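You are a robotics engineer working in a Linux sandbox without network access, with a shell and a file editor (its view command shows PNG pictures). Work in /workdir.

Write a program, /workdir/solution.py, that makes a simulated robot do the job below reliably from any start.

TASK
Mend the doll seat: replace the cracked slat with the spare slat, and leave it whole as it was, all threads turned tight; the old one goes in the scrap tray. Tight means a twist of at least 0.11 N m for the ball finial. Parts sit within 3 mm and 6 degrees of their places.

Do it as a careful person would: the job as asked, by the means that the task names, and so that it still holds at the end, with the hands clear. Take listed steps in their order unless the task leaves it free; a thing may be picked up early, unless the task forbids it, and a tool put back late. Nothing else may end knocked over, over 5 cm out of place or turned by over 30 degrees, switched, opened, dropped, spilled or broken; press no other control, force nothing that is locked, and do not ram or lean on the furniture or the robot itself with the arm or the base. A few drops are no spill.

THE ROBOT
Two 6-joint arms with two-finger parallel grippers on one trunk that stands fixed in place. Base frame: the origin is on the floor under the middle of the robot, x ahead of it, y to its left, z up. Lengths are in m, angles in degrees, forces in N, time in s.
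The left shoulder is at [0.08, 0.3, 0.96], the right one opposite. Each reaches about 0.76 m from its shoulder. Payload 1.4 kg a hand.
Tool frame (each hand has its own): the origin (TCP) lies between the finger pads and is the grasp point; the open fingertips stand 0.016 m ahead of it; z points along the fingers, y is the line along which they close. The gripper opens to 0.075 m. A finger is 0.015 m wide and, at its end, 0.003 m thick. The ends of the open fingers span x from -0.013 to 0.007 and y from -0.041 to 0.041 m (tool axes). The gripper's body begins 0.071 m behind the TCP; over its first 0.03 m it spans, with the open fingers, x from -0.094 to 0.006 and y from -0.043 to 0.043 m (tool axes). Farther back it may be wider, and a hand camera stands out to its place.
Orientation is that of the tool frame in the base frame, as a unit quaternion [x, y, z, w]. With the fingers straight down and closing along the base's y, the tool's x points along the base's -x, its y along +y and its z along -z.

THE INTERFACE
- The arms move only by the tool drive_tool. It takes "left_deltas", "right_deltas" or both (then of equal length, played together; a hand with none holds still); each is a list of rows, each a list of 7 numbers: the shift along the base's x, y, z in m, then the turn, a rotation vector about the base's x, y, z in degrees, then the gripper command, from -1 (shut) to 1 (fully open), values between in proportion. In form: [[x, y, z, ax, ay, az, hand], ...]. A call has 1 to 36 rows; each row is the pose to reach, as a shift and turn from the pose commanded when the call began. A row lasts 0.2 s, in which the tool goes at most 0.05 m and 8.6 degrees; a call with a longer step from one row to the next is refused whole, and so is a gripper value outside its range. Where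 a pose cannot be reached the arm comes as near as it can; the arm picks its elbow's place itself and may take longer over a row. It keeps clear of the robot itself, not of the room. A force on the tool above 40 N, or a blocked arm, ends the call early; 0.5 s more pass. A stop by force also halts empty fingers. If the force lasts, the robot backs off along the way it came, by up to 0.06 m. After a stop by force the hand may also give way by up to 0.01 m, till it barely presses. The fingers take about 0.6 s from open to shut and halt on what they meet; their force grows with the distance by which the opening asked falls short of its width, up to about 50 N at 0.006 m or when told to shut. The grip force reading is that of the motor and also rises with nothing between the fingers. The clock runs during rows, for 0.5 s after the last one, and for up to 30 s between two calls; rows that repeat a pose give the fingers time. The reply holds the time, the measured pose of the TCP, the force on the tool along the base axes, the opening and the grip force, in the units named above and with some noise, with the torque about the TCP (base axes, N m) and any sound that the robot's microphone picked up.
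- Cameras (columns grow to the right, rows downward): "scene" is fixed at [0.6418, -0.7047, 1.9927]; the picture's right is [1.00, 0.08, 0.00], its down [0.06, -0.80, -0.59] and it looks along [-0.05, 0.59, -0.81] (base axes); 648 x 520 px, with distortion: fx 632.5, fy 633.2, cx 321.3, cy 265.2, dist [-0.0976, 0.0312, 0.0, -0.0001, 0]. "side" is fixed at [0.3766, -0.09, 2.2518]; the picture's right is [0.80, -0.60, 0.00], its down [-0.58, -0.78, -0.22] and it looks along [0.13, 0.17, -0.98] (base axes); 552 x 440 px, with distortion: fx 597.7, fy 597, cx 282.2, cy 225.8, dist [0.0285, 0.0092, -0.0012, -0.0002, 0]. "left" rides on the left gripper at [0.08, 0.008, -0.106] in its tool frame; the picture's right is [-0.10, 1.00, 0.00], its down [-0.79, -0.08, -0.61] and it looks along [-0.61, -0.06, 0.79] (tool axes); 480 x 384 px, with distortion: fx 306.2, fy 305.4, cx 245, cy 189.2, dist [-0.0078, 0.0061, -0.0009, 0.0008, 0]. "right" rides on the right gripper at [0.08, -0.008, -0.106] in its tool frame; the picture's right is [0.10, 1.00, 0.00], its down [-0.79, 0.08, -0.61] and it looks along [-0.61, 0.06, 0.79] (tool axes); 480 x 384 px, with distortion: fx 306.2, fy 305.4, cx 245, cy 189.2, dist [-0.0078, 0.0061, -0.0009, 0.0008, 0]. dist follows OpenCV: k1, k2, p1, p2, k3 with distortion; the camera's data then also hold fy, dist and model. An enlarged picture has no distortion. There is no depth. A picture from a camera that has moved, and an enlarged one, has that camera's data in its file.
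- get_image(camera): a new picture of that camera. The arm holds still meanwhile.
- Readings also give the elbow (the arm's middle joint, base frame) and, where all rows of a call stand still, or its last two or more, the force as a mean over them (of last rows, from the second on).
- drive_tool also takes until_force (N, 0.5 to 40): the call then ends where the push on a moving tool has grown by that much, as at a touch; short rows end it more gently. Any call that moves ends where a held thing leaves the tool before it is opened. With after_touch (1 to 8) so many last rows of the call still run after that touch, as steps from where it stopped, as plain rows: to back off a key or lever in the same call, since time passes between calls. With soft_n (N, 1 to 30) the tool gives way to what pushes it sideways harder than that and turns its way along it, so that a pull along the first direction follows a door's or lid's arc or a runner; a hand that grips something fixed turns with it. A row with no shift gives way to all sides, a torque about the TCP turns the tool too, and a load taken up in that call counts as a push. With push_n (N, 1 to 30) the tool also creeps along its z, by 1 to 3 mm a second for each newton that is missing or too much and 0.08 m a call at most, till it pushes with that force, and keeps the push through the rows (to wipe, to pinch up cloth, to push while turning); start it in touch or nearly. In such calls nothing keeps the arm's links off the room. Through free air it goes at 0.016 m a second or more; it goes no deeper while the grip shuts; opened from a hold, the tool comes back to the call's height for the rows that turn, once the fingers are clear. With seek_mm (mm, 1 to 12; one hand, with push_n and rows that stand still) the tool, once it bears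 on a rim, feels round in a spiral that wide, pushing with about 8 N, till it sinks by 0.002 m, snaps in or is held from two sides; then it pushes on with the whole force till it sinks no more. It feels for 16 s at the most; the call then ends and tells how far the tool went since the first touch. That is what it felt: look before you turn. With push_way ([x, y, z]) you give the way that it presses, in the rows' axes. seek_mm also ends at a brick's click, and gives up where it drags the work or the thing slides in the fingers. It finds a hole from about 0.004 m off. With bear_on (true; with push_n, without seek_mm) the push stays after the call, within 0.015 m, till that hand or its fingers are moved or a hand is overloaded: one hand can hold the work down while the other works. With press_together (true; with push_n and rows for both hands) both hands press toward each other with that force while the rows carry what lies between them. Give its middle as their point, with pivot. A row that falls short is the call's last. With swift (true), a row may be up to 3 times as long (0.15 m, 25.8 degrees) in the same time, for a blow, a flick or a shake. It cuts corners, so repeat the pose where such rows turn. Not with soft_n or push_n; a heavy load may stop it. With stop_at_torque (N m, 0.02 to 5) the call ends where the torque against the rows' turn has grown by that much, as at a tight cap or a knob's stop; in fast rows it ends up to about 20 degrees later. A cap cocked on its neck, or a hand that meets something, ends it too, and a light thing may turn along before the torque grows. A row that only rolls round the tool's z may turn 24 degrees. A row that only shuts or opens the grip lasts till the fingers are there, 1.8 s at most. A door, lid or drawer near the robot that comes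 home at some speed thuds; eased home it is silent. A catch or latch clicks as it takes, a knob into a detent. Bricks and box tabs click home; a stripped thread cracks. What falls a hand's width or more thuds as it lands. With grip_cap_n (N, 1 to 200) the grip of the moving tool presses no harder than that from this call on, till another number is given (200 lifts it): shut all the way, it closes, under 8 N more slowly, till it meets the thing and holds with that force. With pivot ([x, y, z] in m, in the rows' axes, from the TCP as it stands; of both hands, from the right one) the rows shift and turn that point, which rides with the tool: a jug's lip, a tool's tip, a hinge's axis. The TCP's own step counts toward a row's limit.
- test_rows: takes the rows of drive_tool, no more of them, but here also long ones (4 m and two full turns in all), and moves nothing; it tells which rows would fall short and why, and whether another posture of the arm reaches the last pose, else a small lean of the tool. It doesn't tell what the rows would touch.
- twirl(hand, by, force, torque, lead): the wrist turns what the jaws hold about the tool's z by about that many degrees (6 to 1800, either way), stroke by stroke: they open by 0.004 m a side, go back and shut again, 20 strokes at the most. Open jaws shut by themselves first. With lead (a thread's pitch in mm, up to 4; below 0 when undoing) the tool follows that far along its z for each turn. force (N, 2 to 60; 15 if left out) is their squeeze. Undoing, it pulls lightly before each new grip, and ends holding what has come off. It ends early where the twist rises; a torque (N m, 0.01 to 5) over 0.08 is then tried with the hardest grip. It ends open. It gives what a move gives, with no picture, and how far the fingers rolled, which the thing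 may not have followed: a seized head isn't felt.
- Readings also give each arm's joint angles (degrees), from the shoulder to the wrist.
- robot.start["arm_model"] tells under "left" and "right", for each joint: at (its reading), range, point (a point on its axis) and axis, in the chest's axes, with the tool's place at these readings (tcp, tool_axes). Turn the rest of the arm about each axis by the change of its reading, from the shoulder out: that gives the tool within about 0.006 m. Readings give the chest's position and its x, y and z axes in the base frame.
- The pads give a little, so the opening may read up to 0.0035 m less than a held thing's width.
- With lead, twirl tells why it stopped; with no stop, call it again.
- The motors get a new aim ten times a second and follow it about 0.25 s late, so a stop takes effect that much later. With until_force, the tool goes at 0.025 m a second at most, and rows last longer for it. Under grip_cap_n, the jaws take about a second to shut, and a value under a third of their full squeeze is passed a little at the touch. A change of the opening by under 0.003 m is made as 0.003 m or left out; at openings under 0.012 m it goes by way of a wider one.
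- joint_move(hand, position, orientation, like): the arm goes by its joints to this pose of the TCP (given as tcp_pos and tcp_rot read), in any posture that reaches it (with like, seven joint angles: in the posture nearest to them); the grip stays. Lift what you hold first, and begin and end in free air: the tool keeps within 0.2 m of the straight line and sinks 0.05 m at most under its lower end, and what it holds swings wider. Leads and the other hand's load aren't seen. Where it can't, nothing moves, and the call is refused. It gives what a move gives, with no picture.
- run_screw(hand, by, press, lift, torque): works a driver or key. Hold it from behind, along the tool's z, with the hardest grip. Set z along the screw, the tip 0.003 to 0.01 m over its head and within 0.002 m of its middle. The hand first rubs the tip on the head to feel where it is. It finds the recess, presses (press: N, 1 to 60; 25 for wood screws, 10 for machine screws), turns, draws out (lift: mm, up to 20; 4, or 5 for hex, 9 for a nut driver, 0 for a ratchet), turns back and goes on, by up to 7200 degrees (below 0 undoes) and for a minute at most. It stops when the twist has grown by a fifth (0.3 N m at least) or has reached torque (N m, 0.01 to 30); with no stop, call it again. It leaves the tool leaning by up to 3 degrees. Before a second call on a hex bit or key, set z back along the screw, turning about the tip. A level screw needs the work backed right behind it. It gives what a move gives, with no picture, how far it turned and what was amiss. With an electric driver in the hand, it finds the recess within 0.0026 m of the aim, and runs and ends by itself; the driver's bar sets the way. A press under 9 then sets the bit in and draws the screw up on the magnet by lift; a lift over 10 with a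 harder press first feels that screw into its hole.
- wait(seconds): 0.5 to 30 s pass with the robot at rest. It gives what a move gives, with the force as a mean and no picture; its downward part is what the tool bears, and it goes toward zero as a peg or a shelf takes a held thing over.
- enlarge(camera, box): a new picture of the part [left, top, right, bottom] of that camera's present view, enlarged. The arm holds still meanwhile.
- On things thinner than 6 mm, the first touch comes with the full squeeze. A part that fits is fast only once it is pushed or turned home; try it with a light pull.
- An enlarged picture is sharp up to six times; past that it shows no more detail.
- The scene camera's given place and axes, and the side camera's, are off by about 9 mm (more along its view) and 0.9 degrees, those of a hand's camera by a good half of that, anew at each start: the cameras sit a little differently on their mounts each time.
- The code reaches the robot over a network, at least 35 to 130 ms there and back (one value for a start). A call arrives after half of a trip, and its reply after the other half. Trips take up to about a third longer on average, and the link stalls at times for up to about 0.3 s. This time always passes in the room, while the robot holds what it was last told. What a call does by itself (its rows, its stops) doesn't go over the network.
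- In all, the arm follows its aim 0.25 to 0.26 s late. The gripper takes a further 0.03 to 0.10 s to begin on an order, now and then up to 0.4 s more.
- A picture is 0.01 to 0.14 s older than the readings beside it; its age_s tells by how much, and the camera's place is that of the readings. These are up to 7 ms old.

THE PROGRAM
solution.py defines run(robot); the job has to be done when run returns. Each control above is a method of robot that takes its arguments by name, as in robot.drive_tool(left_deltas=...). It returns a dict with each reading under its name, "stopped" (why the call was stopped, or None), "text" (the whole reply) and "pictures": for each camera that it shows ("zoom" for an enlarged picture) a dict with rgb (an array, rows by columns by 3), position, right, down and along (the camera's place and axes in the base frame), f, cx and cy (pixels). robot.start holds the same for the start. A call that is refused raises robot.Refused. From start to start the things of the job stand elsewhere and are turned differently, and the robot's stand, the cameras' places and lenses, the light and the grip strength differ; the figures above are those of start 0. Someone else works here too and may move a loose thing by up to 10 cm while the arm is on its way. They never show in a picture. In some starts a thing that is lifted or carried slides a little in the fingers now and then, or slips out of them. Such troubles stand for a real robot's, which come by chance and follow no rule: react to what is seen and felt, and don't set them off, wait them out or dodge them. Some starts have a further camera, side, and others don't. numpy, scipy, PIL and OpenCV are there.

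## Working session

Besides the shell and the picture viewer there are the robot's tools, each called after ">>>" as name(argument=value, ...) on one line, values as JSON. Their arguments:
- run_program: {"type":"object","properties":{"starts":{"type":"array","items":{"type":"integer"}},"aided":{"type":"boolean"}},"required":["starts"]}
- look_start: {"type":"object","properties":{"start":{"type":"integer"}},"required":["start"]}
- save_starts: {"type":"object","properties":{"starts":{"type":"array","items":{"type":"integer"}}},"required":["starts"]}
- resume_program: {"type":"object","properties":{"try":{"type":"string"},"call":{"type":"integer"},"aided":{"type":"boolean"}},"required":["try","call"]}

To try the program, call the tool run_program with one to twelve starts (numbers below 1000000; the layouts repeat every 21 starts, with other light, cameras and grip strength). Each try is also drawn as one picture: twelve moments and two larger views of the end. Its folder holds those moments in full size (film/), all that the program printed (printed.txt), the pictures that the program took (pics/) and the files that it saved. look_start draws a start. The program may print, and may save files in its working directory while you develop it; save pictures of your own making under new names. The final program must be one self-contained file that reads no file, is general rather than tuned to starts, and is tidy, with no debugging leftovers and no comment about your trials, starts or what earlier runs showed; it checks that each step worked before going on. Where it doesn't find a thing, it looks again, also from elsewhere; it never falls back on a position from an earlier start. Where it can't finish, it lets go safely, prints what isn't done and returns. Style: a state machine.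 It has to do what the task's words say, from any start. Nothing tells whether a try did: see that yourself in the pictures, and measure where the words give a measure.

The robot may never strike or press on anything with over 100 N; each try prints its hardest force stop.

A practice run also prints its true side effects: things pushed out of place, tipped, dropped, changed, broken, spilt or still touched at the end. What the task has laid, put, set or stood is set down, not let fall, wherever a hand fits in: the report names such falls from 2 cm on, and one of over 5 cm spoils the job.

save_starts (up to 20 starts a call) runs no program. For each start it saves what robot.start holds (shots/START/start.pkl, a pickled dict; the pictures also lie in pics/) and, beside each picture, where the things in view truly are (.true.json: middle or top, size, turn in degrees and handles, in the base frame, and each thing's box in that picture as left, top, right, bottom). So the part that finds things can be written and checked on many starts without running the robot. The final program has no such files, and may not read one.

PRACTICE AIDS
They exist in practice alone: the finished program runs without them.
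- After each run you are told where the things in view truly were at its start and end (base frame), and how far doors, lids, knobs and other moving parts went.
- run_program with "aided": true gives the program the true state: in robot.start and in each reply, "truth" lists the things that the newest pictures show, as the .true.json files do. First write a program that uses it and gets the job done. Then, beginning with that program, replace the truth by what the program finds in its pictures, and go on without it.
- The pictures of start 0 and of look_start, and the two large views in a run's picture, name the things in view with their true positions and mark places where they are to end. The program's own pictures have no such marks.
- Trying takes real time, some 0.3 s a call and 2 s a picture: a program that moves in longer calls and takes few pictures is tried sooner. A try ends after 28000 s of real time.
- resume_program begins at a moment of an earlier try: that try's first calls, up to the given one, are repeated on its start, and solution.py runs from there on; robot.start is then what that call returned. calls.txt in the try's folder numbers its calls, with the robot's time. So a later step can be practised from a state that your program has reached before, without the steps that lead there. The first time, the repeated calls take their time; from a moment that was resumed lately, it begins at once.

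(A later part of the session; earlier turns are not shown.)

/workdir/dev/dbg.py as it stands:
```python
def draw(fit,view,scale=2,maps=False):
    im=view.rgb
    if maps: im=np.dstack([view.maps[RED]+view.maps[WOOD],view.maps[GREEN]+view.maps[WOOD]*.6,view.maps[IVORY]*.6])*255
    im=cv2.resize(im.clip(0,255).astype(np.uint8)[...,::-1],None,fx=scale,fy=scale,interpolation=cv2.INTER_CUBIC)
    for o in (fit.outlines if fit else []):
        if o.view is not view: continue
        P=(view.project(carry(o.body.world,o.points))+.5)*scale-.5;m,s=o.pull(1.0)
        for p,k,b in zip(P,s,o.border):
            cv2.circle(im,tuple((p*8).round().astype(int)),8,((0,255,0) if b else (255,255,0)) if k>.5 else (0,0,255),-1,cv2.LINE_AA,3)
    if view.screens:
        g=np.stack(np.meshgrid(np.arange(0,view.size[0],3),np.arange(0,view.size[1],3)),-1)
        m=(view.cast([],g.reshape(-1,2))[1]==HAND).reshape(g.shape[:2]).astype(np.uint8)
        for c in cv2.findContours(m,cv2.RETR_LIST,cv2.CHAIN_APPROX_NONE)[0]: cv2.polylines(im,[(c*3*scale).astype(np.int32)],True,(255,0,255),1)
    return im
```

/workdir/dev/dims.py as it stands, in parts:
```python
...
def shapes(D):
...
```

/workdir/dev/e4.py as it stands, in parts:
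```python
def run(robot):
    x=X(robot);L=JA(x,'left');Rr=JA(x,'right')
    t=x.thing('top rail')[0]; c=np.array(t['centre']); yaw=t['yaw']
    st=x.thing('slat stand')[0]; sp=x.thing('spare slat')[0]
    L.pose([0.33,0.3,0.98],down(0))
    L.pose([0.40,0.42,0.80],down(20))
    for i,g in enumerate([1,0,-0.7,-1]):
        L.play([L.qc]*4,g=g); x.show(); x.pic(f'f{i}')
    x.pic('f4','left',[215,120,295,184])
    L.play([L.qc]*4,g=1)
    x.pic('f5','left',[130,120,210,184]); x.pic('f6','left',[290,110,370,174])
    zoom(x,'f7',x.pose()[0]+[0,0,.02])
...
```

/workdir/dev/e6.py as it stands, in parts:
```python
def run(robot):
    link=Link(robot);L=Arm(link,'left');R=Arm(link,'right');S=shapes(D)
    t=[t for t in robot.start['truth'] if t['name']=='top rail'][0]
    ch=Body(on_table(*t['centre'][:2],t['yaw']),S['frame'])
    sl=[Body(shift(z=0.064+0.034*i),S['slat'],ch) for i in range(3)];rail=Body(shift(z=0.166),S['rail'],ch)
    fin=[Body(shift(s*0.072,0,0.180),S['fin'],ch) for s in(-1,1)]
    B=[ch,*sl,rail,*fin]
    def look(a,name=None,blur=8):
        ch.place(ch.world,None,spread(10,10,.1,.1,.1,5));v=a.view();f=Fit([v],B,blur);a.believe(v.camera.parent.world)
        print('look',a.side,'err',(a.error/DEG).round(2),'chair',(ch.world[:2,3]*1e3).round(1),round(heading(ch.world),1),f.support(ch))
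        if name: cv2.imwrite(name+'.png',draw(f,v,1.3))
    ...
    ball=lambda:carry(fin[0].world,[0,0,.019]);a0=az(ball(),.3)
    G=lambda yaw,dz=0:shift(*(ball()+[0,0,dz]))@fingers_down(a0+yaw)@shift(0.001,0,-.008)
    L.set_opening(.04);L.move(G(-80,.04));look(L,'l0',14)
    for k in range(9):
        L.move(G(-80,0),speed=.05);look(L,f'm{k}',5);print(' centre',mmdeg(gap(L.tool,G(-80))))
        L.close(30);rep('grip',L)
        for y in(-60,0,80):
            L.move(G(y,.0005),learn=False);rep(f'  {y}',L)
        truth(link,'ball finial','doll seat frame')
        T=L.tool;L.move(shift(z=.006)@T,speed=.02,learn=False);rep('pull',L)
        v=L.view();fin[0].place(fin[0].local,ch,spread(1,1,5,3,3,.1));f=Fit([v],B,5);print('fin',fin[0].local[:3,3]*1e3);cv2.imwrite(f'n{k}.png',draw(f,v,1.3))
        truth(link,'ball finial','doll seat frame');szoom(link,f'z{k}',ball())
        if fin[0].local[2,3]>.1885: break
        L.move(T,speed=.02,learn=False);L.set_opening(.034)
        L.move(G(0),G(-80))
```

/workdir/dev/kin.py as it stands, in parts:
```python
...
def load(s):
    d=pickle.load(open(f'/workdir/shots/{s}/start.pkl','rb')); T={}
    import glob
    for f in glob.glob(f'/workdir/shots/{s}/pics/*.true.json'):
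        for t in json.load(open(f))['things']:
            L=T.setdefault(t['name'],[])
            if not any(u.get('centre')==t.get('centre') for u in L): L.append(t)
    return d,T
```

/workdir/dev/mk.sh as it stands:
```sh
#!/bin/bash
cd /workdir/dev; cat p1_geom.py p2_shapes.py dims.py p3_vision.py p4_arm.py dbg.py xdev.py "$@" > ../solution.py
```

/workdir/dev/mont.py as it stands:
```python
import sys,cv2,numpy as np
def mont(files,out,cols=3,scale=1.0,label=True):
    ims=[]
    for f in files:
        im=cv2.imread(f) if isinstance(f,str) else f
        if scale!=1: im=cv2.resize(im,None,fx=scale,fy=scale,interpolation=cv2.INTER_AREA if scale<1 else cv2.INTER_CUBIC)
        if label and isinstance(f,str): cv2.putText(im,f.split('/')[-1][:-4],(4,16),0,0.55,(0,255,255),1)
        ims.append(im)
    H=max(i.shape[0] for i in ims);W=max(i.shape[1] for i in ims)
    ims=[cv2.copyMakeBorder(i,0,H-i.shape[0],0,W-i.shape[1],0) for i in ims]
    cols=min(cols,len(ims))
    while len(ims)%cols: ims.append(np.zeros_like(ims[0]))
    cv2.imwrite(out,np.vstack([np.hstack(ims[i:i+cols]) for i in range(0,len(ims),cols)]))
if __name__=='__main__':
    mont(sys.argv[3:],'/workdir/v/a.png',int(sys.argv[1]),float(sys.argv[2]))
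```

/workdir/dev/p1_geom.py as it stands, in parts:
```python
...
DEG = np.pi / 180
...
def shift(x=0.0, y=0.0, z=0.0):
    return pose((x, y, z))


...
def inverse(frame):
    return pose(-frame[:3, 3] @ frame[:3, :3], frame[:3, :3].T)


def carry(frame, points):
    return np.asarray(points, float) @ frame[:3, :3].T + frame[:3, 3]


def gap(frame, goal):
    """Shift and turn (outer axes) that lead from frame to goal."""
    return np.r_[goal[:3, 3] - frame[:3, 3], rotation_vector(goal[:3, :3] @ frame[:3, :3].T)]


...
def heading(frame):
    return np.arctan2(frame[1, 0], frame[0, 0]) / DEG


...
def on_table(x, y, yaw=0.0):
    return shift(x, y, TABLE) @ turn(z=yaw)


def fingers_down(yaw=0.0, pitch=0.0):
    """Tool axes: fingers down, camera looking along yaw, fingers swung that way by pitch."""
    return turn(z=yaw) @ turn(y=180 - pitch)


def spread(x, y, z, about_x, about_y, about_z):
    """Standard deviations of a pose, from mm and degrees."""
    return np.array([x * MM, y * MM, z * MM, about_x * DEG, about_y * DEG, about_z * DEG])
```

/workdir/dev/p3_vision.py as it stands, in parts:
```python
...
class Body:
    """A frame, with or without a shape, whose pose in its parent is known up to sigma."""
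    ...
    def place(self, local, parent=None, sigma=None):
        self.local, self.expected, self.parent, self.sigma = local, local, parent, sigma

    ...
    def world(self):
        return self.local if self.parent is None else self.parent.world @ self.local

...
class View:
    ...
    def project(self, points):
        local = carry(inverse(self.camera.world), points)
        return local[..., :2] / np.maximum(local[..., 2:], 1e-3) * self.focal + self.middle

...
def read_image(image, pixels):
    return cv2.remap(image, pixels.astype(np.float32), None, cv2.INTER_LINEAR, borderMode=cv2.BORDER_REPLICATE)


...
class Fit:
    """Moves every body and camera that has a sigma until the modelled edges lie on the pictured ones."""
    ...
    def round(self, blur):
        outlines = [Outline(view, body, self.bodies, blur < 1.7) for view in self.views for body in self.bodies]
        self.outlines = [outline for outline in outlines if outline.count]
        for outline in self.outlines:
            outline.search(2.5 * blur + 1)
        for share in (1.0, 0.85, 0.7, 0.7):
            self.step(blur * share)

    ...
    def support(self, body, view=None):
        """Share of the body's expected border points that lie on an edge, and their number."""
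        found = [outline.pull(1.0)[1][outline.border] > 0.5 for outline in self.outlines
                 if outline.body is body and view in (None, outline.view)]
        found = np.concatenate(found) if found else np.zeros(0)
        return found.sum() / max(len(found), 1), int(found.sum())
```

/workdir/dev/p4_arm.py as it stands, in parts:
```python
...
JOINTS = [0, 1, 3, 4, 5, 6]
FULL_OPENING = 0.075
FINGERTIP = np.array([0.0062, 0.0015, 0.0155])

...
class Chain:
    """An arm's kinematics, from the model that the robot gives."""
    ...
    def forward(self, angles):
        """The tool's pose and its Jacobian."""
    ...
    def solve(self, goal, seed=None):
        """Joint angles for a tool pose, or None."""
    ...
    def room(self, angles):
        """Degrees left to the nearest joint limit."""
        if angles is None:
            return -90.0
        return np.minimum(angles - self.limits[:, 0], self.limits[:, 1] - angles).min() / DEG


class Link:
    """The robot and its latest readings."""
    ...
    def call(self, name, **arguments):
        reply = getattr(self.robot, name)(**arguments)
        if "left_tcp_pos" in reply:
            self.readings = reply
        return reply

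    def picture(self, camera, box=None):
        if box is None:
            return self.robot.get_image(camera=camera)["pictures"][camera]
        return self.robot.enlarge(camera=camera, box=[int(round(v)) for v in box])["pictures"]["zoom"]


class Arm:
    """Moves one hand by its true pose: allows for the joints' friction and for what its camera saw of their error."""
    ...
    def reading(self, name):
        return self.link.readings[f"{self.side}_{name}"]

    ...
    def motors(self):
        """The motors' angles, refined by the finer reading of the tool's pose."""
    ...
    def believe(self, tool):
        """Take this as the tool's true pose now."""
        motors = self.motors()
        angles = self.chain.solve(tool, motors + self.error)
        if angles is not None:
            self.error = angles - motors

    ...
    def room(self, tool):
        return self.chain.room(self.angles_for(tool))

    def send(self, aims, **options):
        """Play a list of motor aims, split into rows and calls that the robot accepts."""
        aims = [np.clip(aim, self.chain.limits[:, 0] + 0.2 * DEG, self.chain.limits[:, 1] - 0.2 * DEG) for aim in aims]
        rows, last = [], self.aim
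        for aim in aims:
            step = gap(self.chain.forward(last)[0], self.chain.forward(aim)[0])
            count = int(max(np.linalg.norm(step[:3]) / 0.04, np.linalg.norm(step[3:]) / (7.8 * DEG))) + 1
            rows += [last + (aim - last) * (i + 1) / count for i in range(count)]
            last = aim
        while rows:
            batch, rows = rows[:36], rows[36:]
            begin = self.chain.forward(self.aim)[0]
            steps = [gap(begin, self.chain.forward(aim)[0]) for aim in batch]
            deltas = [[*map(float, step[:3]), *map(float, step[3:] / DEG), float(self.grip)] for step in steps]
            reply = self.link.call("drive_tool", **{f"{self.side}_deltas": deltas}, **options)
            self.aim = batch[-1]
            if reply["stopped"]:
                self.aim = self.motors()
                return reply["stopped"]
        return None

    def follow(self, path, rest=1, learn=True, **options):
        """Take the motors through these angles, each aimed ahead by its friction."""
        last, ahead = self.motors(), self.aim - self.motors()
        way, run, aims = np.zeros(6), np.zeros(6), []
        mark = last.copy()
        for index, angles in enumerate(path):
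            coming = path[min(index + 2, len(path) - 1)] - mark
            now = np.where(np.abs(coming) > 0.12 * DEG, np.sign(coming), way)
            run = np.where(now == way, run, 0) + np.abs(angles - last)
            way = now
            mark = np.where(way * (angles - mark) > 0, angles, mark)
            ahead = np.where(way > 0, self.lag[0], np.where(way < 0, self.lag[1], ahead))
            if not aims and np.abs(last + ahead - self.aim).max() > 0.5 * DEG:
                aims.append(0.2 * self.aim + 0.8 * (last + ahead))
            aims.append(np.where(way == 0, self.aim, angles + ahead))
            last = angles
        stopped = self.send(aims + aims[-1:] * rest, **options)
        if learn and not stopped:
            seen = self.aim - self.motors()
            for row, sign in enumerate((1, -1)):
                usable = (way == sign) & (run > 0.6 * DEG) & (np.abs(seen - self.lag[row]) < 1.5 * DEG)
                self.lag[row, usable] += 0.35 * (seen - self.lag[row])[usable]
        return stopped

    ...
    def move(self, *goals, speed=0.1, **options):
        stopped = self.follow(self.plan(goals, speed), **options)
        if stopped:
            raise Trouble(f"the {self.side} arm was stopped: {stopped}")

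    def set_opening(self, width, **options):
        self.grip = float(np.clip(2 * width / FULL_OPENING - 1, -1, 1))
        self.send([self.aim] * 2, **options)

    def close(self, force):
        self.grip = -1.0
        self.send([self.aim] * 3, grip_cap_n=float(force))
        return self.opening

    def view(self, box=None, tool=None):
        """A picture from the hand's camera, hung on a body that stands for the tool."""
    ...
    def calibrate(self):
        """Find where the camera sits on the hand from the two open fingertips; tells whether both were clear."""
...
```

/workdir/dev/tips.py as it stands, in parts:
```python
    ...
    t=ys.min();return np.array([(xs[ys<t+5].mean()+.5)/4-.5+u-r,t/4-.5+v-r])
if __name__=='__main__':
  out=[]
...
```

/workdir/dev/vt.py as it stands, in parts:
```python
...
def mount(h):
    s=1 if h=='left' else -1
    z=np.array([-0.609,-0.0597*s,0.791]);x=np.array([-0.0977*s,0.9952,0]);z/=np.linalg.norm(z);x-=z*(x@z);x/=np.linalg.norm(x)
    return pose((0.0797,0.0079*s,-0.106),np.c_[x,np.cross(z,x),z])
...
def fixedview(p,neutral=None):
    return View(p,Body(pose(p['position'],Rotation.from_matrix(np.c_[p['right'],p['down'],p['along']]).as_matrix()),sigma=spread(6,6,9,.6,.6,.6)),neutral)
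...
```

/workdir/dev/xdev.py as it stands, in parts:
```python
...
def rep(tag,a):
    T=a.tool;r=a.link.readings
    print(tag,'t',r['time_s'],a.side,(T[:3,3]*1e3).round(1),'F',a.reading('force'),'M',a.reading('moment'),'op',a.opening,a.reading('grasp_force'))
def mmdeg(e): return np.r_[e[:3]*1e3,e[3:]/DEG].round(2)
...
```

```bash
cd /workdir/dev; tail -12 kin.py; cat > ortho.py <<'E'
from vt import *
import json
def things(s):
    T=[]
    for f in sorted(glob.glob(f'/workdir/shots/{s}/pics/*.true.json')):
        for t in json.load(open(f))['things']:
            if not any(t['name']==u['name'] and t.get('centre')==u.get('centre') for u in T): T.append(t)
    return T
def get(T,n): return [t for t in T if t['name']==n][0]
if __name__=='__main__':
  ims=[];k=380
  for s in range(21):
    st=pickle.load(open(f'../shots/{s}/start.pkl','rb'));T=things(s)
    v=fixedview(st['pictures']['side' if 'side' in st['pictures'] else 'scene'])
    u,w=np.meshgrid(np.arange(300),np.arange(280));P=np.stack([0.74-w/k,0.62-u/k,0*u+.72],-1)
    im=read_image(v.rgb,v.project(P)).clip(0,255).astype(np.uint8)[...,::-1].copy()
    px=lambda p:np.c_[(0.62-p[:,1])*k,(0.74-p[:,0])*k].round().astype(np.int32)
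    for n in('doll seat frame','slat stand','scrap','spare slat'):
        t=get(T,n);c=t.get('centre',t.get('top'));a,b=t['size'][0]/2,t['size'][1]/2
        cv2.polylines(im,[px(carry(on_table(c[0],c[1],t['yaw']),[[a,b,0],[-a,b,0],[-a,-b,0],[a,-b,0]]))],True,(255,0,0),1)
    t=get(T,'top rail');cv2.polylines(im,[px(carry(on_table(*t['centre'][:2],t['yaw']),[[.08,0,0],[-.08,0,0]]))],True,(0,255,0),2)
    cv2.circle(im,tuple(px(np.array([[.06,.3]]))[0]),int(.42*k),(0,255,255),1);cv2.putText(im,str(s),(4,16),0,.6,(0,0,255),2)
    ims.append(im)
    S=get(T,'slat stand');F=inverse(on_table(*S['centre'][:2],S['yaw']));tr=get(T,'scrap')
    print(s,'stand',S['centre'][:2],S['yaw'],'| in stand: rail',carry(F,t['centre'])[:2],t['yaw']-S['yaw'],'frame',carry(F,get(T,'doll seat frame')['centre'])[:2],'tray',carry(F,tr['top'])[:2],tr['yaw']-S['yaw'],'spare',carry(F,get(T,'spare slat')['centre'])[:2],'Lax',carry(F,[.06,.3,0])[:2])
  mont(ims,'/workdir/v/a.png',6)
E
python3 ortho.py
```

```text
        return q,False
    def margin(s,q): return np.degrees(np.minimum(q-s.rng[:,0],s.rng[:,1]-q))
def down(yaw,pitch=0,roll=0):
    return Rot.from_euler('z',yaw,degrees=True).as_matrix()@Rot.from_euler('yx',[-pitch,roll],degrees=True).as_matrix()@np.diag([-1.,1,-1])
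def load(s):
    d=pickle.load(open(f'/workdir/shots/{s}/start.pkl','rb')); T={}
    import glob
    for f in glob.glob(f'/workdir/shots/{s}/pics/*.true.json'):
        for t in json.load(open(f))['things']:
            L=T.setdefault(t['name'],[])
            if not any(u.get('centre')==t.get('centre') for u in L): L.append(t)
    return d,T
0 stand [0.23, 0.358] -63.0 | in stand: rail [0.189 0.183] 93.0 frame [0.248 0.187] tray [0.608 0.198] 22.0 spare [ 0.   -0.03] Lax [-0.026 -0.178]
1 stand [0.249, 0.296] -38.0 | in stand: rail [ 0.305 -0.014] -17.0 frame [ 0.288 -0.07 ] tray [ 0.598 -0.111] -9.0 spare [ 0.001 -0.03 ] Lax [-0.151 -0.113]
2 stand [0.28, 0.44] -53.0 | in stand: rail [0.291 0.067] 46.0 frame [0.333 0.025] tray [0.622 0.042] 15.0 spare [-0.   -0.03] Lax [-0.021 -0.26 ]
3 stand [0.311, 0.312] -40.0 | in stand: rail [ 0.225 -0.029] 21.0 frame [ 0.247 -0.084] tray [ 0.64 -0.1 ] -26.0 spare [-0.001 -0.03 ] Lax [-0.185 -0.171]
4 stand [0.216, 0.311] -37.0 | in stand: rail [ 0.285 -0.003] 39.0 frame [ 0.322 -0.049] tray [ 0.596 -0.093] -19.0 spare [ 0.001 -0.029] Lax [-0.118 -0.103]
5 stand [0.233, 0.332] -54.0 | in stand: rail [0.251 0.025] 38.0 frame [ 0.288 -0.021] tray [0.559 0.049] 20.0 spare [-0.    -0.029] Lax [-0.076 -0.159]
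6 stand [0.262, 0.455] -61.0 | in stand: rail [0.297 0.084] 65.0 frame [0.351 0.059] tray [0.631 0.124] -16.0 spare [ 0.    -0.031] Lax [ 0.038 -0.252]
7 stand [0.218, 0.362] -53.0 | in stand: rail [0.33  0.058] 36.0 frame [0.363 0.01 ] tray [0.623 0.066] -31.0 spare [-0.   -0.03] Lax [-0.046 -0.163]
8 stand [0.239, 0.339] -47.0 | in stand: rail [ 0.268 -0.059] 39.0 frame [ 0.306 -0.105] tray [ 0.583 -0.048] -3.0 spare [ 0.   -0.03] Lax [-0.094 -0.158]
9 stand [0.212, 0.304] -32.0 | in stand: rail [ 0.275 -0.058] 22.0 frame [ 0.297 -0.113] tray [ 0.59  -0.171] -29.0 spare [ 0.    -0.031] Lax [-0.127 -0.084]
10 stand [0.224, 0.406] -48.0 | in stand: rail [ 0.386 -0.042] -32.0 frame [ 0.355 -0.092] tray [0.647 0.019] 11.0 spare [-0.001 -0.03 ] Lax [-0.031 -0.193]
11 stand [0.233, 0.398] -54.0 | in stand: rail [0.333 0.072] -6.0 frame [0.327 0.013] tray [0.604 0.094] 47.0 spare [ 0.   -0.03] Lax [-0.022 -0.198]
12 stand [0.336, 0.427] -58.0 | in stand: rail [ 0.336 -0.002] -12.0 frame [ 0.323 -0.06 ] tray [0.552 0.102] 13.0 spare [ 0.   -0.03] Lax [-0.039 -0.301]
13 stand [0.236, 0.323] -60.0 | in stand: rail [0.258 0.114] -3.0 frame [0.255 0.055] tray [0.608 0.106] 20.0 spare [-0.   -0.03] Lax [-0.068 -0.164]
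14 stand [0.296, 0.381] -61.0 | in stand: rail [0.323 0.048] -26.0 frame [ 0.297 -0.005] tray [0.616 0.11 ] 38.0 spare [ 0.001 -0.03 ] Lax [-0.044 -0.246]
15 stand [0.298, 0.304] -52.0 | in stand: rail [0.218 0.077] 45.0 frame [0.259 0.035] tray [0.652 0.077] 7.0 spare [ 0.    -0.029] Lax [-0.143 -0.19 ]
16 stand [0.238, 0.322] -38.0 | in stand: rail [ 0.314 -0.005] -26.0 frame [ 0.288 -0.058] tray [ 0.661 -0.08 ] -39.0 spare [-0.    -0.029] Lax [-0.127 -0.127]
17 stand [0.231, 0.474] -46.0 | in stand: rail [0.323 0.1  ] -40.0 frame [0.285 0.054] tray [ 0.624 -0.015] -21.0 spare [ 0.001 -0.03 ] Lax [ 0.006 -0.244]
18 stand [0.222, 0.305] -48.0 | in stand: rail [ 0.222 -0.   ] 66.0 frame [ 0.275 -0.025] tray [ 0.554 -0.01 ] -7.0 spare [ 0.   -0.03] Lax [-0.105 -0.124]
19 stand [0.243, 0.457] -63.0 | in stand: rail [0.197 0.189] 75.0 frame [0.254 0.173] tray [0.579 0.117] 17.0 spare [-0.001 -0.03 ] Lax [ 0.057 -0.234]
20 stand [0.337, 0.383] -49.0 | in stand: rail [ 0.318 -0.063] -52.0 frame [ 0.271 -0.099] tray [ 0.582 -0.02 ] 23.0 spare [ 0.001 -0.03 ] Lax [-0.119 -0.264]
```

View /workdir/v/a.png

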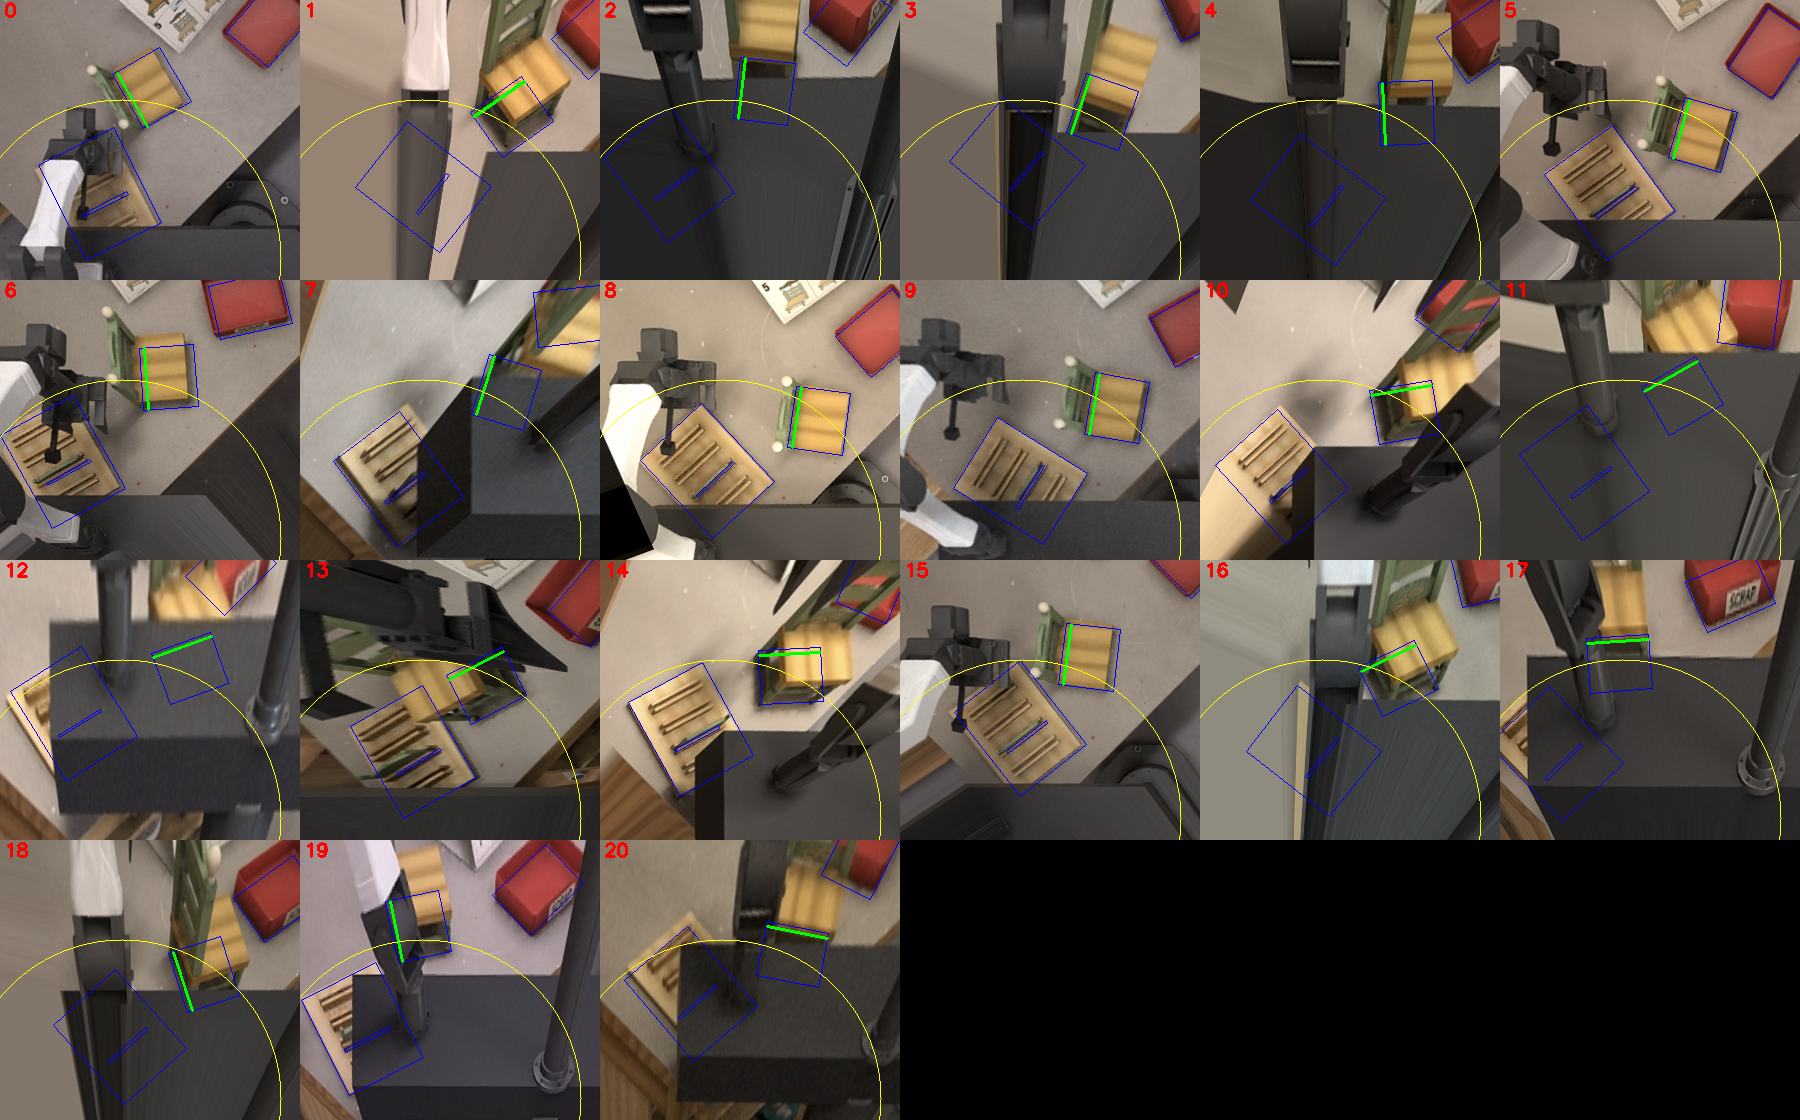

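```bash
cd /workdir/dev; cat > base.py <<'E'
from vt import *
from ortho import things,get
exec(open('/workdir/dev/p4_arm.py').read())
def start(s): return pickle.load(open(f'/workdir/shots/{s}/start.pkl','rb'))
E
cat > t2.py <<'E'
from base import *
st=start(8);C=Chain(st,'left');print(np.degrees(C.limits).T,C.points,C.axes,C.tip,np.degrees(C.zero))
for z in(.925,.945):
  for r in(.38,.42,.46,.5,.54,.58):
    out=[]
    for p in(0,10,20,30,40,50):
        ok=[y for y in range(0,125,5) if C.room(C.solve(shift(.06+r,.3,z)@fingers_down(y,p)))>3]
        out.append(f'{p}:'+(f'{ok[0]}..{ok[-1]}' if ok else '-'))
    print(z,r,'  '.join(out))
E
python3 t2.py
```

```text
[[-148.  -88.    2.  -88.    2. -118.]
 [ 173.  118.  175.   88.  178.  118.]] [[0.06  0.3   0.919]
 [0.08  0.3   0.96 ]
 [0.198 0.301 1.196]
 [0.44  0.303 1.124]
 [0.48  0.303 1.05 ]
 [0.441 0.303 1.014]] [[ 0.     0.    -1.   ]
 [-0.008  1.     0.   ]
 [-0.008  1.     0.   ]
 [-0.008  1.     0.   ]
 [ 1.     0.008  0.013]
 [-0.013  0.004  1.   ]] [[-1.     0.007  0.013  0.399]
 [ 0.007  1.    -0.004  0.303]
 [-0.013 -0.004 -1.     0.883]
 [ 0.     0.     0.     1.   ]] [-0.46 26.56 93.88 58.82 89.75 -0.83]
0.925 0.38 0:0..120  10:0..115  20:0..110  30:0..105  40:0..95  50:0..90
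0.925 0.42 0:0..120  10:0..115  20:0..110  30:0..95  40:0..90  50:0..85
0.925 0.46 0:75..115  10:0..105  20:0..90  30:0..85  40:0..85  50:0..80
0.925 0.5 0:-  10:-  20:0..65  30:0..75  40:0..75  50:0..75
0.925 0.54 0:-  10:-  20:-  30:0..55  40:0..65  50:0..70
0.925 0.58 0:-  10:-  20:-  30:-  40:0..45  50:0..55
0.945 0.38 0:0..120  10:0..115  20:0..110  30:0..100  40:0..90  50:0..85
0.945 0.42 0:40..120  10:0..115  20:0..100  30:0..90  40:0..85  50:0..85
0.945 0.46 0:100..115  10:0..75  20:0..80  30:0..80  40:0..80  50:0..80
0.945 0.5 0:-  10:-  20:0..55  30:0..70  40:0..75  50:0..75
0.945 0.54 0:-  10:-  20:-  30:0..45  40:0..60  50:0..65
0.945 0.58 0:-  10:-  20:-  30:-  40:0..40  50:0..55
```

```bash
cd /workdir/dev; python3 - <<'E'
s=open('p4_arm.py').read()
s=s.replace('''            if reply["stopped"]:
                self.aim = self.motors()
                return reply["stopped"]
''','''            stopped = reply["stopped"] or next((reply[key] for key in reply if "out of reach" in key), None)
            if stopped:
                self.anchor()
                return stopped
''')
s=s.replace('''    def follow(self, path, rest=1, learn=True, **options):''','''    def anchor(self):
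        """After a call that ended early, make the commanded pose a known one again."""
        self.aim = self.motors()
        frame = self.chain.forward(self.aim)[0]
        try:
            self.link.call("joint_move", hand=self.side, position=frame[:3, 3].tolist(),
                           orientation=Rotation.from_matrix(frame[:3, :3]).as_quat().tolist(),
                           like=list(self.reading("joint angles")))
        except self.link.robot.Refused:
            pass

    def follow(self, path, rest=1, learn=True, push=None, **options):''')
s=s.replace('''        stopped = self.send(aims + aims[-1:] * rest, **options)
        if learn and not stopped:''','''        if push is not None:
            aims = [aim + self.chain.forward(aim)[1][:3].T @ push / STIFFNESS for aim in aims]
        stopped = self.send(aims + aims[-1:] * rest, **options)
        if learn and push is None and not stopped:''')
s=s.replace('''FULL_OPENING = 0.075
''','''STIFFNESS = np.array([80.0, 80.0, 80.0, 10.0, 10.0, 10.0])
FULL_OPENING = 0.075
''')
open('p4_arm.py','w').write(s)
E
cat >> xdev.py <<'E'
KL=[]
def klog(a):
    q=a.motors();J=a.chain.forward(q)[1];KL.append((a.aim-q,J.T@np.r_[a.reading('force'),a.reading('moment')]))
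def kfit():
    d,t=np.array(KL).transpose(1,0,2)
    for j in range(6): p=np.polyfit(d[:,j],t[:,j],1);print('K',j,p,np.std(np.polyval(p,d[:,j])-t[:,j]),np.std(t[:,j]))
E
cat > e8.py <<'E'
def run(robot):
    link=Link(robot);L=Arm(link,'left');R=Arm(link,'right');S=shapes(D)
    t=[t for t in robot.start['truth'] if t['name']=='top rail'][0]
    ch=Body(on_table(*t['centre'][:2],t['yaw']),S['frame'])
    sl=[Body(shift(z=0.064+0.034*i),S['slat'],ch) for i in range(3)];rail=Body(shift(z=0.166),S['rail'],ch)
    fin=[Body(shift(s*0.072,0,0.180),S['fin'],ch) for s in(-1,1)]
    B=[ch,*sl,rail,*fin]
    def look(a,name=None,blur=8):
        ch.place(ch.world,None,spread(10,10,.1,.1,.1,5));v=a.view();f=Fit([v],B,blur);a.believe(v.camera.parent.world)
        print('look',a.side,'err',(a.error/DEG).round(2),'chair',(ch.world[:2,3]*1e3).round(1),round(heading(ch.world),1),np.round(f.support(ch),2),'finz',fin[0].local[2,3]*1e3)
        if name: cv2.imwrite(name+'.png',draw(f,v,1))
        klog(a)
    def tr():
        r=link.robot.get_image(camera='left')['truth']
        print('      truth',[(t['name'][:5],t['centre'],t['yaw'],t['tilt']) for t in r if t['name'] in('ball finial','doll seat frame')])
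    L.move(shift(0.33,0.3,0.97)@fingers_down(0),shift(0.38,0.45,0.85)@fingers_down(30));print(L.calibrate(),L.mount[:3,3]*1e3)
    L.move(shift(0.33,0.3,0.97)@fingers_down(0))
    az=lambda P,y0:np.degrees(np.arctan2(P[1]-y0,P[0]-.06))
    ball=lambda:carry(fin[0].world,[0,0,.019]);a0=az(ball(),.3)
    G=lambda yaw,dz=0:shift(*(ball()+[0,0,dz]))@fingers_down(a0+yaw)@shift(0.001,0,-.008)
    L.set_opening(.04);L.move(G(-60,.04));look(L,'l0',14)
    for k in range(12):
        L.move(G(-60,0),speed=.05);look(L,f'm{k}',8)
        if np.linalg.norm(gap(L.tool,G(-60))[:3])>.002: L.move(G(-60,.01),G(-60,0),speed=.03)
        print(' centre',mmdeg(gap(L.tool,G(-60))))
        L.close(30);rep('grip',L)
        push=ch.world[:3,:3]@[1.5,-1.3,-12] if k==0 else None
        if k==0: L.move(G(-59),push=push,rest=3);rep('push',L);klog(L)
        for y in((-45,-30,-15,0,60) if k==0 else (60,)):
            L.move(G(y,.0003),learn=False,push=push);rep(f'  {y}',L);klog(L);tr()
        L.move(G(60,0),learn=False)
        L.set_opening(.034)
        L.move(G(0),G(-60))
        fin[0].place(fin[0].local,ch,spread(.3,.3,3,1,1,.1))
        if fin[0].local[2,3]>.1885: break
    kfit()
E
./mk.sh e8.py
```

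```text
(no output)
```

>>> run_program(starts=[8], aided=true)

```text
start 8: the program ran to its end; ended at 216 s after 114 calls; force stops 0; side effects: none; picture: runs/012_start8/film.png
truly, at the start (base frame, m): doll seat frame middle [0.371, 0.044, 0.815], turned -8.0 degrees; spare slat middle [0.217, 0.318, 0.746], turned -47.0 degrees; back slat middle [0.379, 0.103, 0.835], turned -8.0 degrees; back slat middle [0.379, 0.103, 0.869], turned -8.0 degrees; top rail middle [0.379, 0.103, 0.903], turned -8.0 degrees; ball finial middle [0.308, 0.113, 0.916], turned -8.0 degrees; ball finial middle [0.451, 0.092, 0.916], turned -8.0 degrees; cracked slat middle [0.379, 0.103, 0.801], turned -8.0 degrees; scrap top [0.601, -0.12, 0.724], turned -50.0 degrees; slat stand middle [0.239, 0.339, 0.73], turned -47.0 degrees; scrap tray middle [0.601, -0.12, 0.737], turned -50.0 degrees
truly, at the end (base frame, m): doll seat frame middle [0.367, 0.051, 0.815], turned -3.0 degrees; spare slat middle [0.217, 0.318, 0.746], turned -47.0 degrees; back slat middle [0.37, 0.11, 0.835], turned -3.0 degrees; back slat middle [0.37, 0.11, 0.869], turned -3.0 degrees; top rail middle [0.37, 0.11, 0.903], turned -3.0 degrees; ball finial middle [0.298, 0.114, 0.92], turned -11.0 degrees; ball finial middle [0.442, 0.106, 0.916], turned -3.0 degrees; cracked slat middle [0.37, 0.11, 0.801], turned -3.0 degrees; scrap top [0.601, -0.12, 0.724], turned -50.0 degrees; slat stand middle [0.239, 0.339, 0.73], turned -47.0 degrees; scrap tray middle [0.601, -0.12, 0.737], turned -50.0 degrees
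0, -3.3, 1.7] M [-0.07, -0.11, -0.13] op 0.0223 27.9
      truth [('doll ', [0.369, 0.048, 0.815], -4.0, 0), ('ball ', [0.301, 0.112, 0.918], -132.0, 0), ('ball ', [0.445, 0.103, 0.916], -4.0, 0)]
look left err [ 0.28 -0.87  0.71 -0.95  0.34 -0.82] chair [373.8 109.5] -3.0 [ 0.65 88.  ] finz 182.51225266585
 centre [-0.29  0.17 -3.2  -0.14  0.24 -0.08]
grip t 154.1 left [302.2 113.8 931.7] F [7.0, -5.9, 3.9] M [0.04, 0.31, 0.06] op 0.0227 28.1
  60 t 158.9 left [302.7 113.8 931.8] F [6.6, -4.4, 3.0] M [0.09, 0.03, -0.12] op 0.0227 27.8
      truth [('doll ', [0.369, 0.049, 0.815], -3.0, 0), ('ball ', [0.301, 0.112, 0.919], -11.0, 0), ('ball ', [0.444, 0.103, 0.916], -3.0, 0)]
look left err [ 0.26 -1.01  0.88 -1.18  0.28 -0.91] chair [372.9 110.5] -2.9 [ 0.65 86.  ] finz 182.9817013419114
 centre [ 0.77 -1.02  1.2  -0.02 -0.02  0.43]
grip t 169.6 left [300.2 116.7 929. ] F [4.9, -2.2, 0.2] M [-0.1, 0.16, 0.12] op 0.0229 28.8
  60 t 174.4 left [299.3 113.7 929.1] F [8.0, -4.7, 2.0] M [0.09, 0.1, -0.09] op 0.0229 28.3
      truth [('doll ', [0.368, 0.05, 0.815], -3.0, 0), ('ball ', [0.299, 0.113, 0.919], 109.0, 0), ('ball ', [0.442, 0.105, 0.916], -3.0, 0)]
look left err [ 0.31 -0.7   0.51 -0.8   0.38 -0.93] chair [372.1 111.1] -2.6 [ 0.67 94.  ] finz 183.3306767388187
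 centre [ 0.57 -1.41  1.44 -0.35 -0.37 -0.11]
grip t 187.8 left [300.2 115.9 927.6] F [0.0, -0.1, 5.0] M [0.0, 0.18, -0.03] op 0.0227 27.7
  60 t 192.7 left [300.5 113.9 928.5] F [7.0, -5.6, 0.8] M [0.08, 0.0, -0.11] op 0.0227 27.5
      truth [('doll ', [0.368, 0.05, 0.815], -3.0, 0), ('ball ', [0.298, 0.112, 0.919], -132.0, 0), ('ball ', [0.442, 0.106, 0.916], -3.0, 0)]
look left err [ 0.34 -0.81  0.59 -0.88  0.36 -1.07] chair [372.4 112.1] -1.9 [ 0.63 88.  ] finz 183.6398697227986
 centre [-0.46 -0.5   0.09  0.2   0.15  0.45]
grip t 203.8 left [300.9 115.8 930.5] F [4.3, -6.4, 1.3] M [0.06, 0.16, -0.02] op 0.0227 28.4
  60 t 208.7 left [299.9 115.4 930.6] F [5.5, -4.0, 1.5] M [-0.06, 0.06, -0.1] op 0.0227 27.7
      truth [('doll ', [0.367, 0.051, 0.815], -3.0, 0), ('ball ', [0.298, 0.114, 0.92], -12.0, 0), ('ball ', [0.442, 0.106, 0.916], -3.0, 0)]
K 0 [-32.03  -0.14] 0.3007431459143614 0.36128439546008645
K 1 [-10.3   -0.77] 0.9895331576269714 1.0271032023914561
K 2 [-129.87   -0.1 ] 0.8618465058926662 2.0632573788264743
K 3 [-11.43  -0.97] 1.582141508499998 1.6315736217136643
K 4 [-2.73 -0.03] 0.18397118179715108 0.19110777381003807
K 5 [3.13 0.04] 0.21608054026478318 0.22221888977856538
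```

```bash
cd /workdir; head -42 runs/012_start8/printed.txt | cut -c1-200; cd dev; python3 mont.py 3 1 ../runs/012_start8/{m0,m5,m11}.png
```

```text
True [  79.21    4.92 -107.22]
look left err [ 0.23 -1.13  0.86 -0.99  0.26 -0.13] chair [378.8 107. ] -7.0 [ 0.67 80.  ] finz 180.0
look left err [ 0.37 -1.    0.82 -0.95  0.46 -0.06] chair [379.8 107.5] -6.8 [ 0.68 88.  ] finz 180.0
 centre [ 1.67 -0.06  0.62 -0.13  0.08  0.14]
grip t 18.2 left [307.9 116.5 924.1] F [-2.1, -0.2, 3.5] M [0.05, -0.05, 0.03] op 0.0229 27.1
push t 19.8 left [308.  115.5 923.6] F [-8.9, 5.6, 7.6] M [0.01, -0.19, -0.2] op 0.0229 27.2
  -45 t 21.7 left [308.1 115.3 923.6] F [-6.7, 4.0, 6.9] M [0.14, 0.1, -0.13] op 0.0229 27.3
      truth [('doll ', [0.37, 0.045, 0.815], -8.0, 0), ('ball ', [0.308, 0.113, 0.916], 6.0, 0), ('ball ', [0.45, 0.093, 0.916], -8.0, 0)]
  -30 t 23.6 left [308.2 114.7 923.6] F [-8.5, 5.1, 7.4] M [0.01, -0.16, -0.11] op 0.0229 27.1
      truth [('doll ', [0.37, 0.045, 0.815], -8.0, 0), ('ball ', [0.308, 0.113, 0.916], 21.0, 0), ('ball ', [0.45, 0.093, 0.916], -8.0, 0)]
  -15 t 25.6 left [308.8 115.1 924.2] F [2.2, -2.2, 5.2] M [0.11, 0.16, -0.11] op 0.0229 26.9
      truth [('doll ', [0.37, 0.045, 0.815], -8.0, 0), ('ball ', [0.308, 0.113, 0.916], 36.0, 0), ('ball ', [0.45, 0.093, 0.916], -8.0, 0)]
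  0 t 27.6 left [309.5 114.5 923.7] F [3.9, -3.8, 11.5] M [0.11, 0.15, -0.11] op 0.0229 27.3
      truth [('doll ', [0.37, 0.045, 0.815], -8.0, 0), ('ball ', [0.308, 0.113, 0.916], 51.0, 0), ('ball ', [0.45, 0.093, 0.916], -8.0, 0)]
  60 t 30.8 left [310.2 115.4 923.2] F [4.5, -4.0, 10.5] M [-0.08, 0.06, -0.1] op 0.0229 27.1
      truth [('doll ', [0.37, 0.045, 0.815], -8.0, 0), ('ball ', [0.308, 0.113, 0.916], 110.0, 0), ('ball ', [0.45, 0.093, 0.916], -8.0, 0)]
look left err [ 0.23 -0.97  0.82 -0.98  0.3  -0.13] chair [378.2 106.4] -6.8 [ 0.67 85.  ] finz 180.33633897664984
 centre [-0.51  0.16 -0.19 -0.38  0.02 -0.17]
grip t 43.3 left [307.2 115.8 926.7] F [0.6, -0.2, 4.1] M [-0.08, 0.08, -0.03] op 0.0225 28.1
  60 t 48.1 left [308.4 115.  927.7] F [7.5, -3.7, 1.4] M [-0.03, -0.05, -0.1] op 0.0225 28.0
      truth [('doll ', [0.37, 0.045, 0.815], -8.0, 0), ('ball ', [0.307, 0.113, 0.917], -131.0, 0), ('ball ', [0.449, 0.093, 0.916], -8.0, 0)]
look left err [ 0.24 -0.93  0.73 -0.88  0.3  -0.16] chair [378.2 106.8] -6.7 [ 0.72 96.  ] finz 180.7568200137233
 centre [-1.06  0.47  0.62  0.01 -0.04  0.27]
grip t 58.8 left [307.1 115.8 927.1] F [5.7, -4.2, 0.8] M [0.01, 0.21, 0.07] op 0.0227 28.6
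  60 t 63.7 left [307.9 116.8 927.2] F [8.5, -6.3, 1.5] M [0.14, 0.24, -0.08] op 0.0227 27.0
      truth [('doll ', [0.37, 0.047, 0.815], -7.0, 0), ('ball ', [0.306, 0.115, 0.917], -10.0, 0), ('ball ', [0.449, 0.097, 0.916], -7.0, 0)]
look left err [ 0.35 -1.15  0.95 -1.18  0.48 -0.3 ] chair [376.3 108.8] -5.7 [ 0.68 94.  ] finz 181.00289906406348
 centre [-1.47  1.2  -0.09  0.17  0.09  0.61]
grip t 74.5 left [305.1 115.7 927.9] F [-5.4, 6.6, 0.5] M [-0.11, -0.07, 0.14] op 0.0229 27.8
  60 t 79.4 left [307.9 116.2 928.2] F [6.6, -3.8, 2.1] M [-0.11, -0.13, -0.12] op 0.0229 27.7
      truth [('doll ', [0.37, 0.047, 0.815], -6.0, 0), ('ball ', [0.305, 0.114, 0.917], 109.0, 0), ('ball ', [0.448, 0.098, 0.916], -6.0, 0)]
look left err [ 0.35 -1.2   1.04 -1.28  0.49 -0.34] chair [376.  108.9] -5.4 [ 0.68 91.  ] finz 181.3505335196942
 centre [-0.08  0.08  0.59 -0.06 -0.13  0.33]
grip t 90.1 left [304.5 115.6 927.3] F [-3.2, 4.0, 0.7] M [-0.01, -0.19, 0.07] op 0.0227 27.6
  60 t 94.9 left [306.7 115.4 927.5] F [6.2, -3.8, 0.5] M [-0.21, -0.05, -0.06] op 0.0227 27.8
      truth [('doll ', [0.37, 0.047, 0.815], -6.0, 0), ('ball ', [0.304, 0.113, 0.918], -131.0, 0), ('ball ', [0.447, 0.099, 0.916], -6.0, 0)]
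look left err [ 0.27 -0.94  0.77 -0.97  0.3  -0.55] chair [376.1 108.6] -4.6 [ 0.66 89.  ] finz 181.60826080792617
 centre [ 0.69 -0.63 -0.34 -0.13 -0.39  0.13]
grip t 105.6 left [304.4 115.9 929.1] F [6.2, -4.4, 1.0] M [0.05, 0.19, -0.11] op 0.0227 28.0
  60 t 110.5 left [304.9 114.8 929.2] F [7.5, -3.8, 1.6] M [-0.04, 0.12, -0.09] op 0.0227 28.4
      truth [('doll ', [0.37, 0.048, 0.815], -5.0, 0), ('ball ', [0.303, 0.113, 0.918], -11.0, 0), ('ball ', [0.447, 0.1, 0.916], -5.0, 0)]
look left err [ 0.27 -0.91  0.79 -1.01  0.31 -0.58] chair [375.5 108.9] -4.4 [ 0.65 88.  ] finz 181.98391412632296
```

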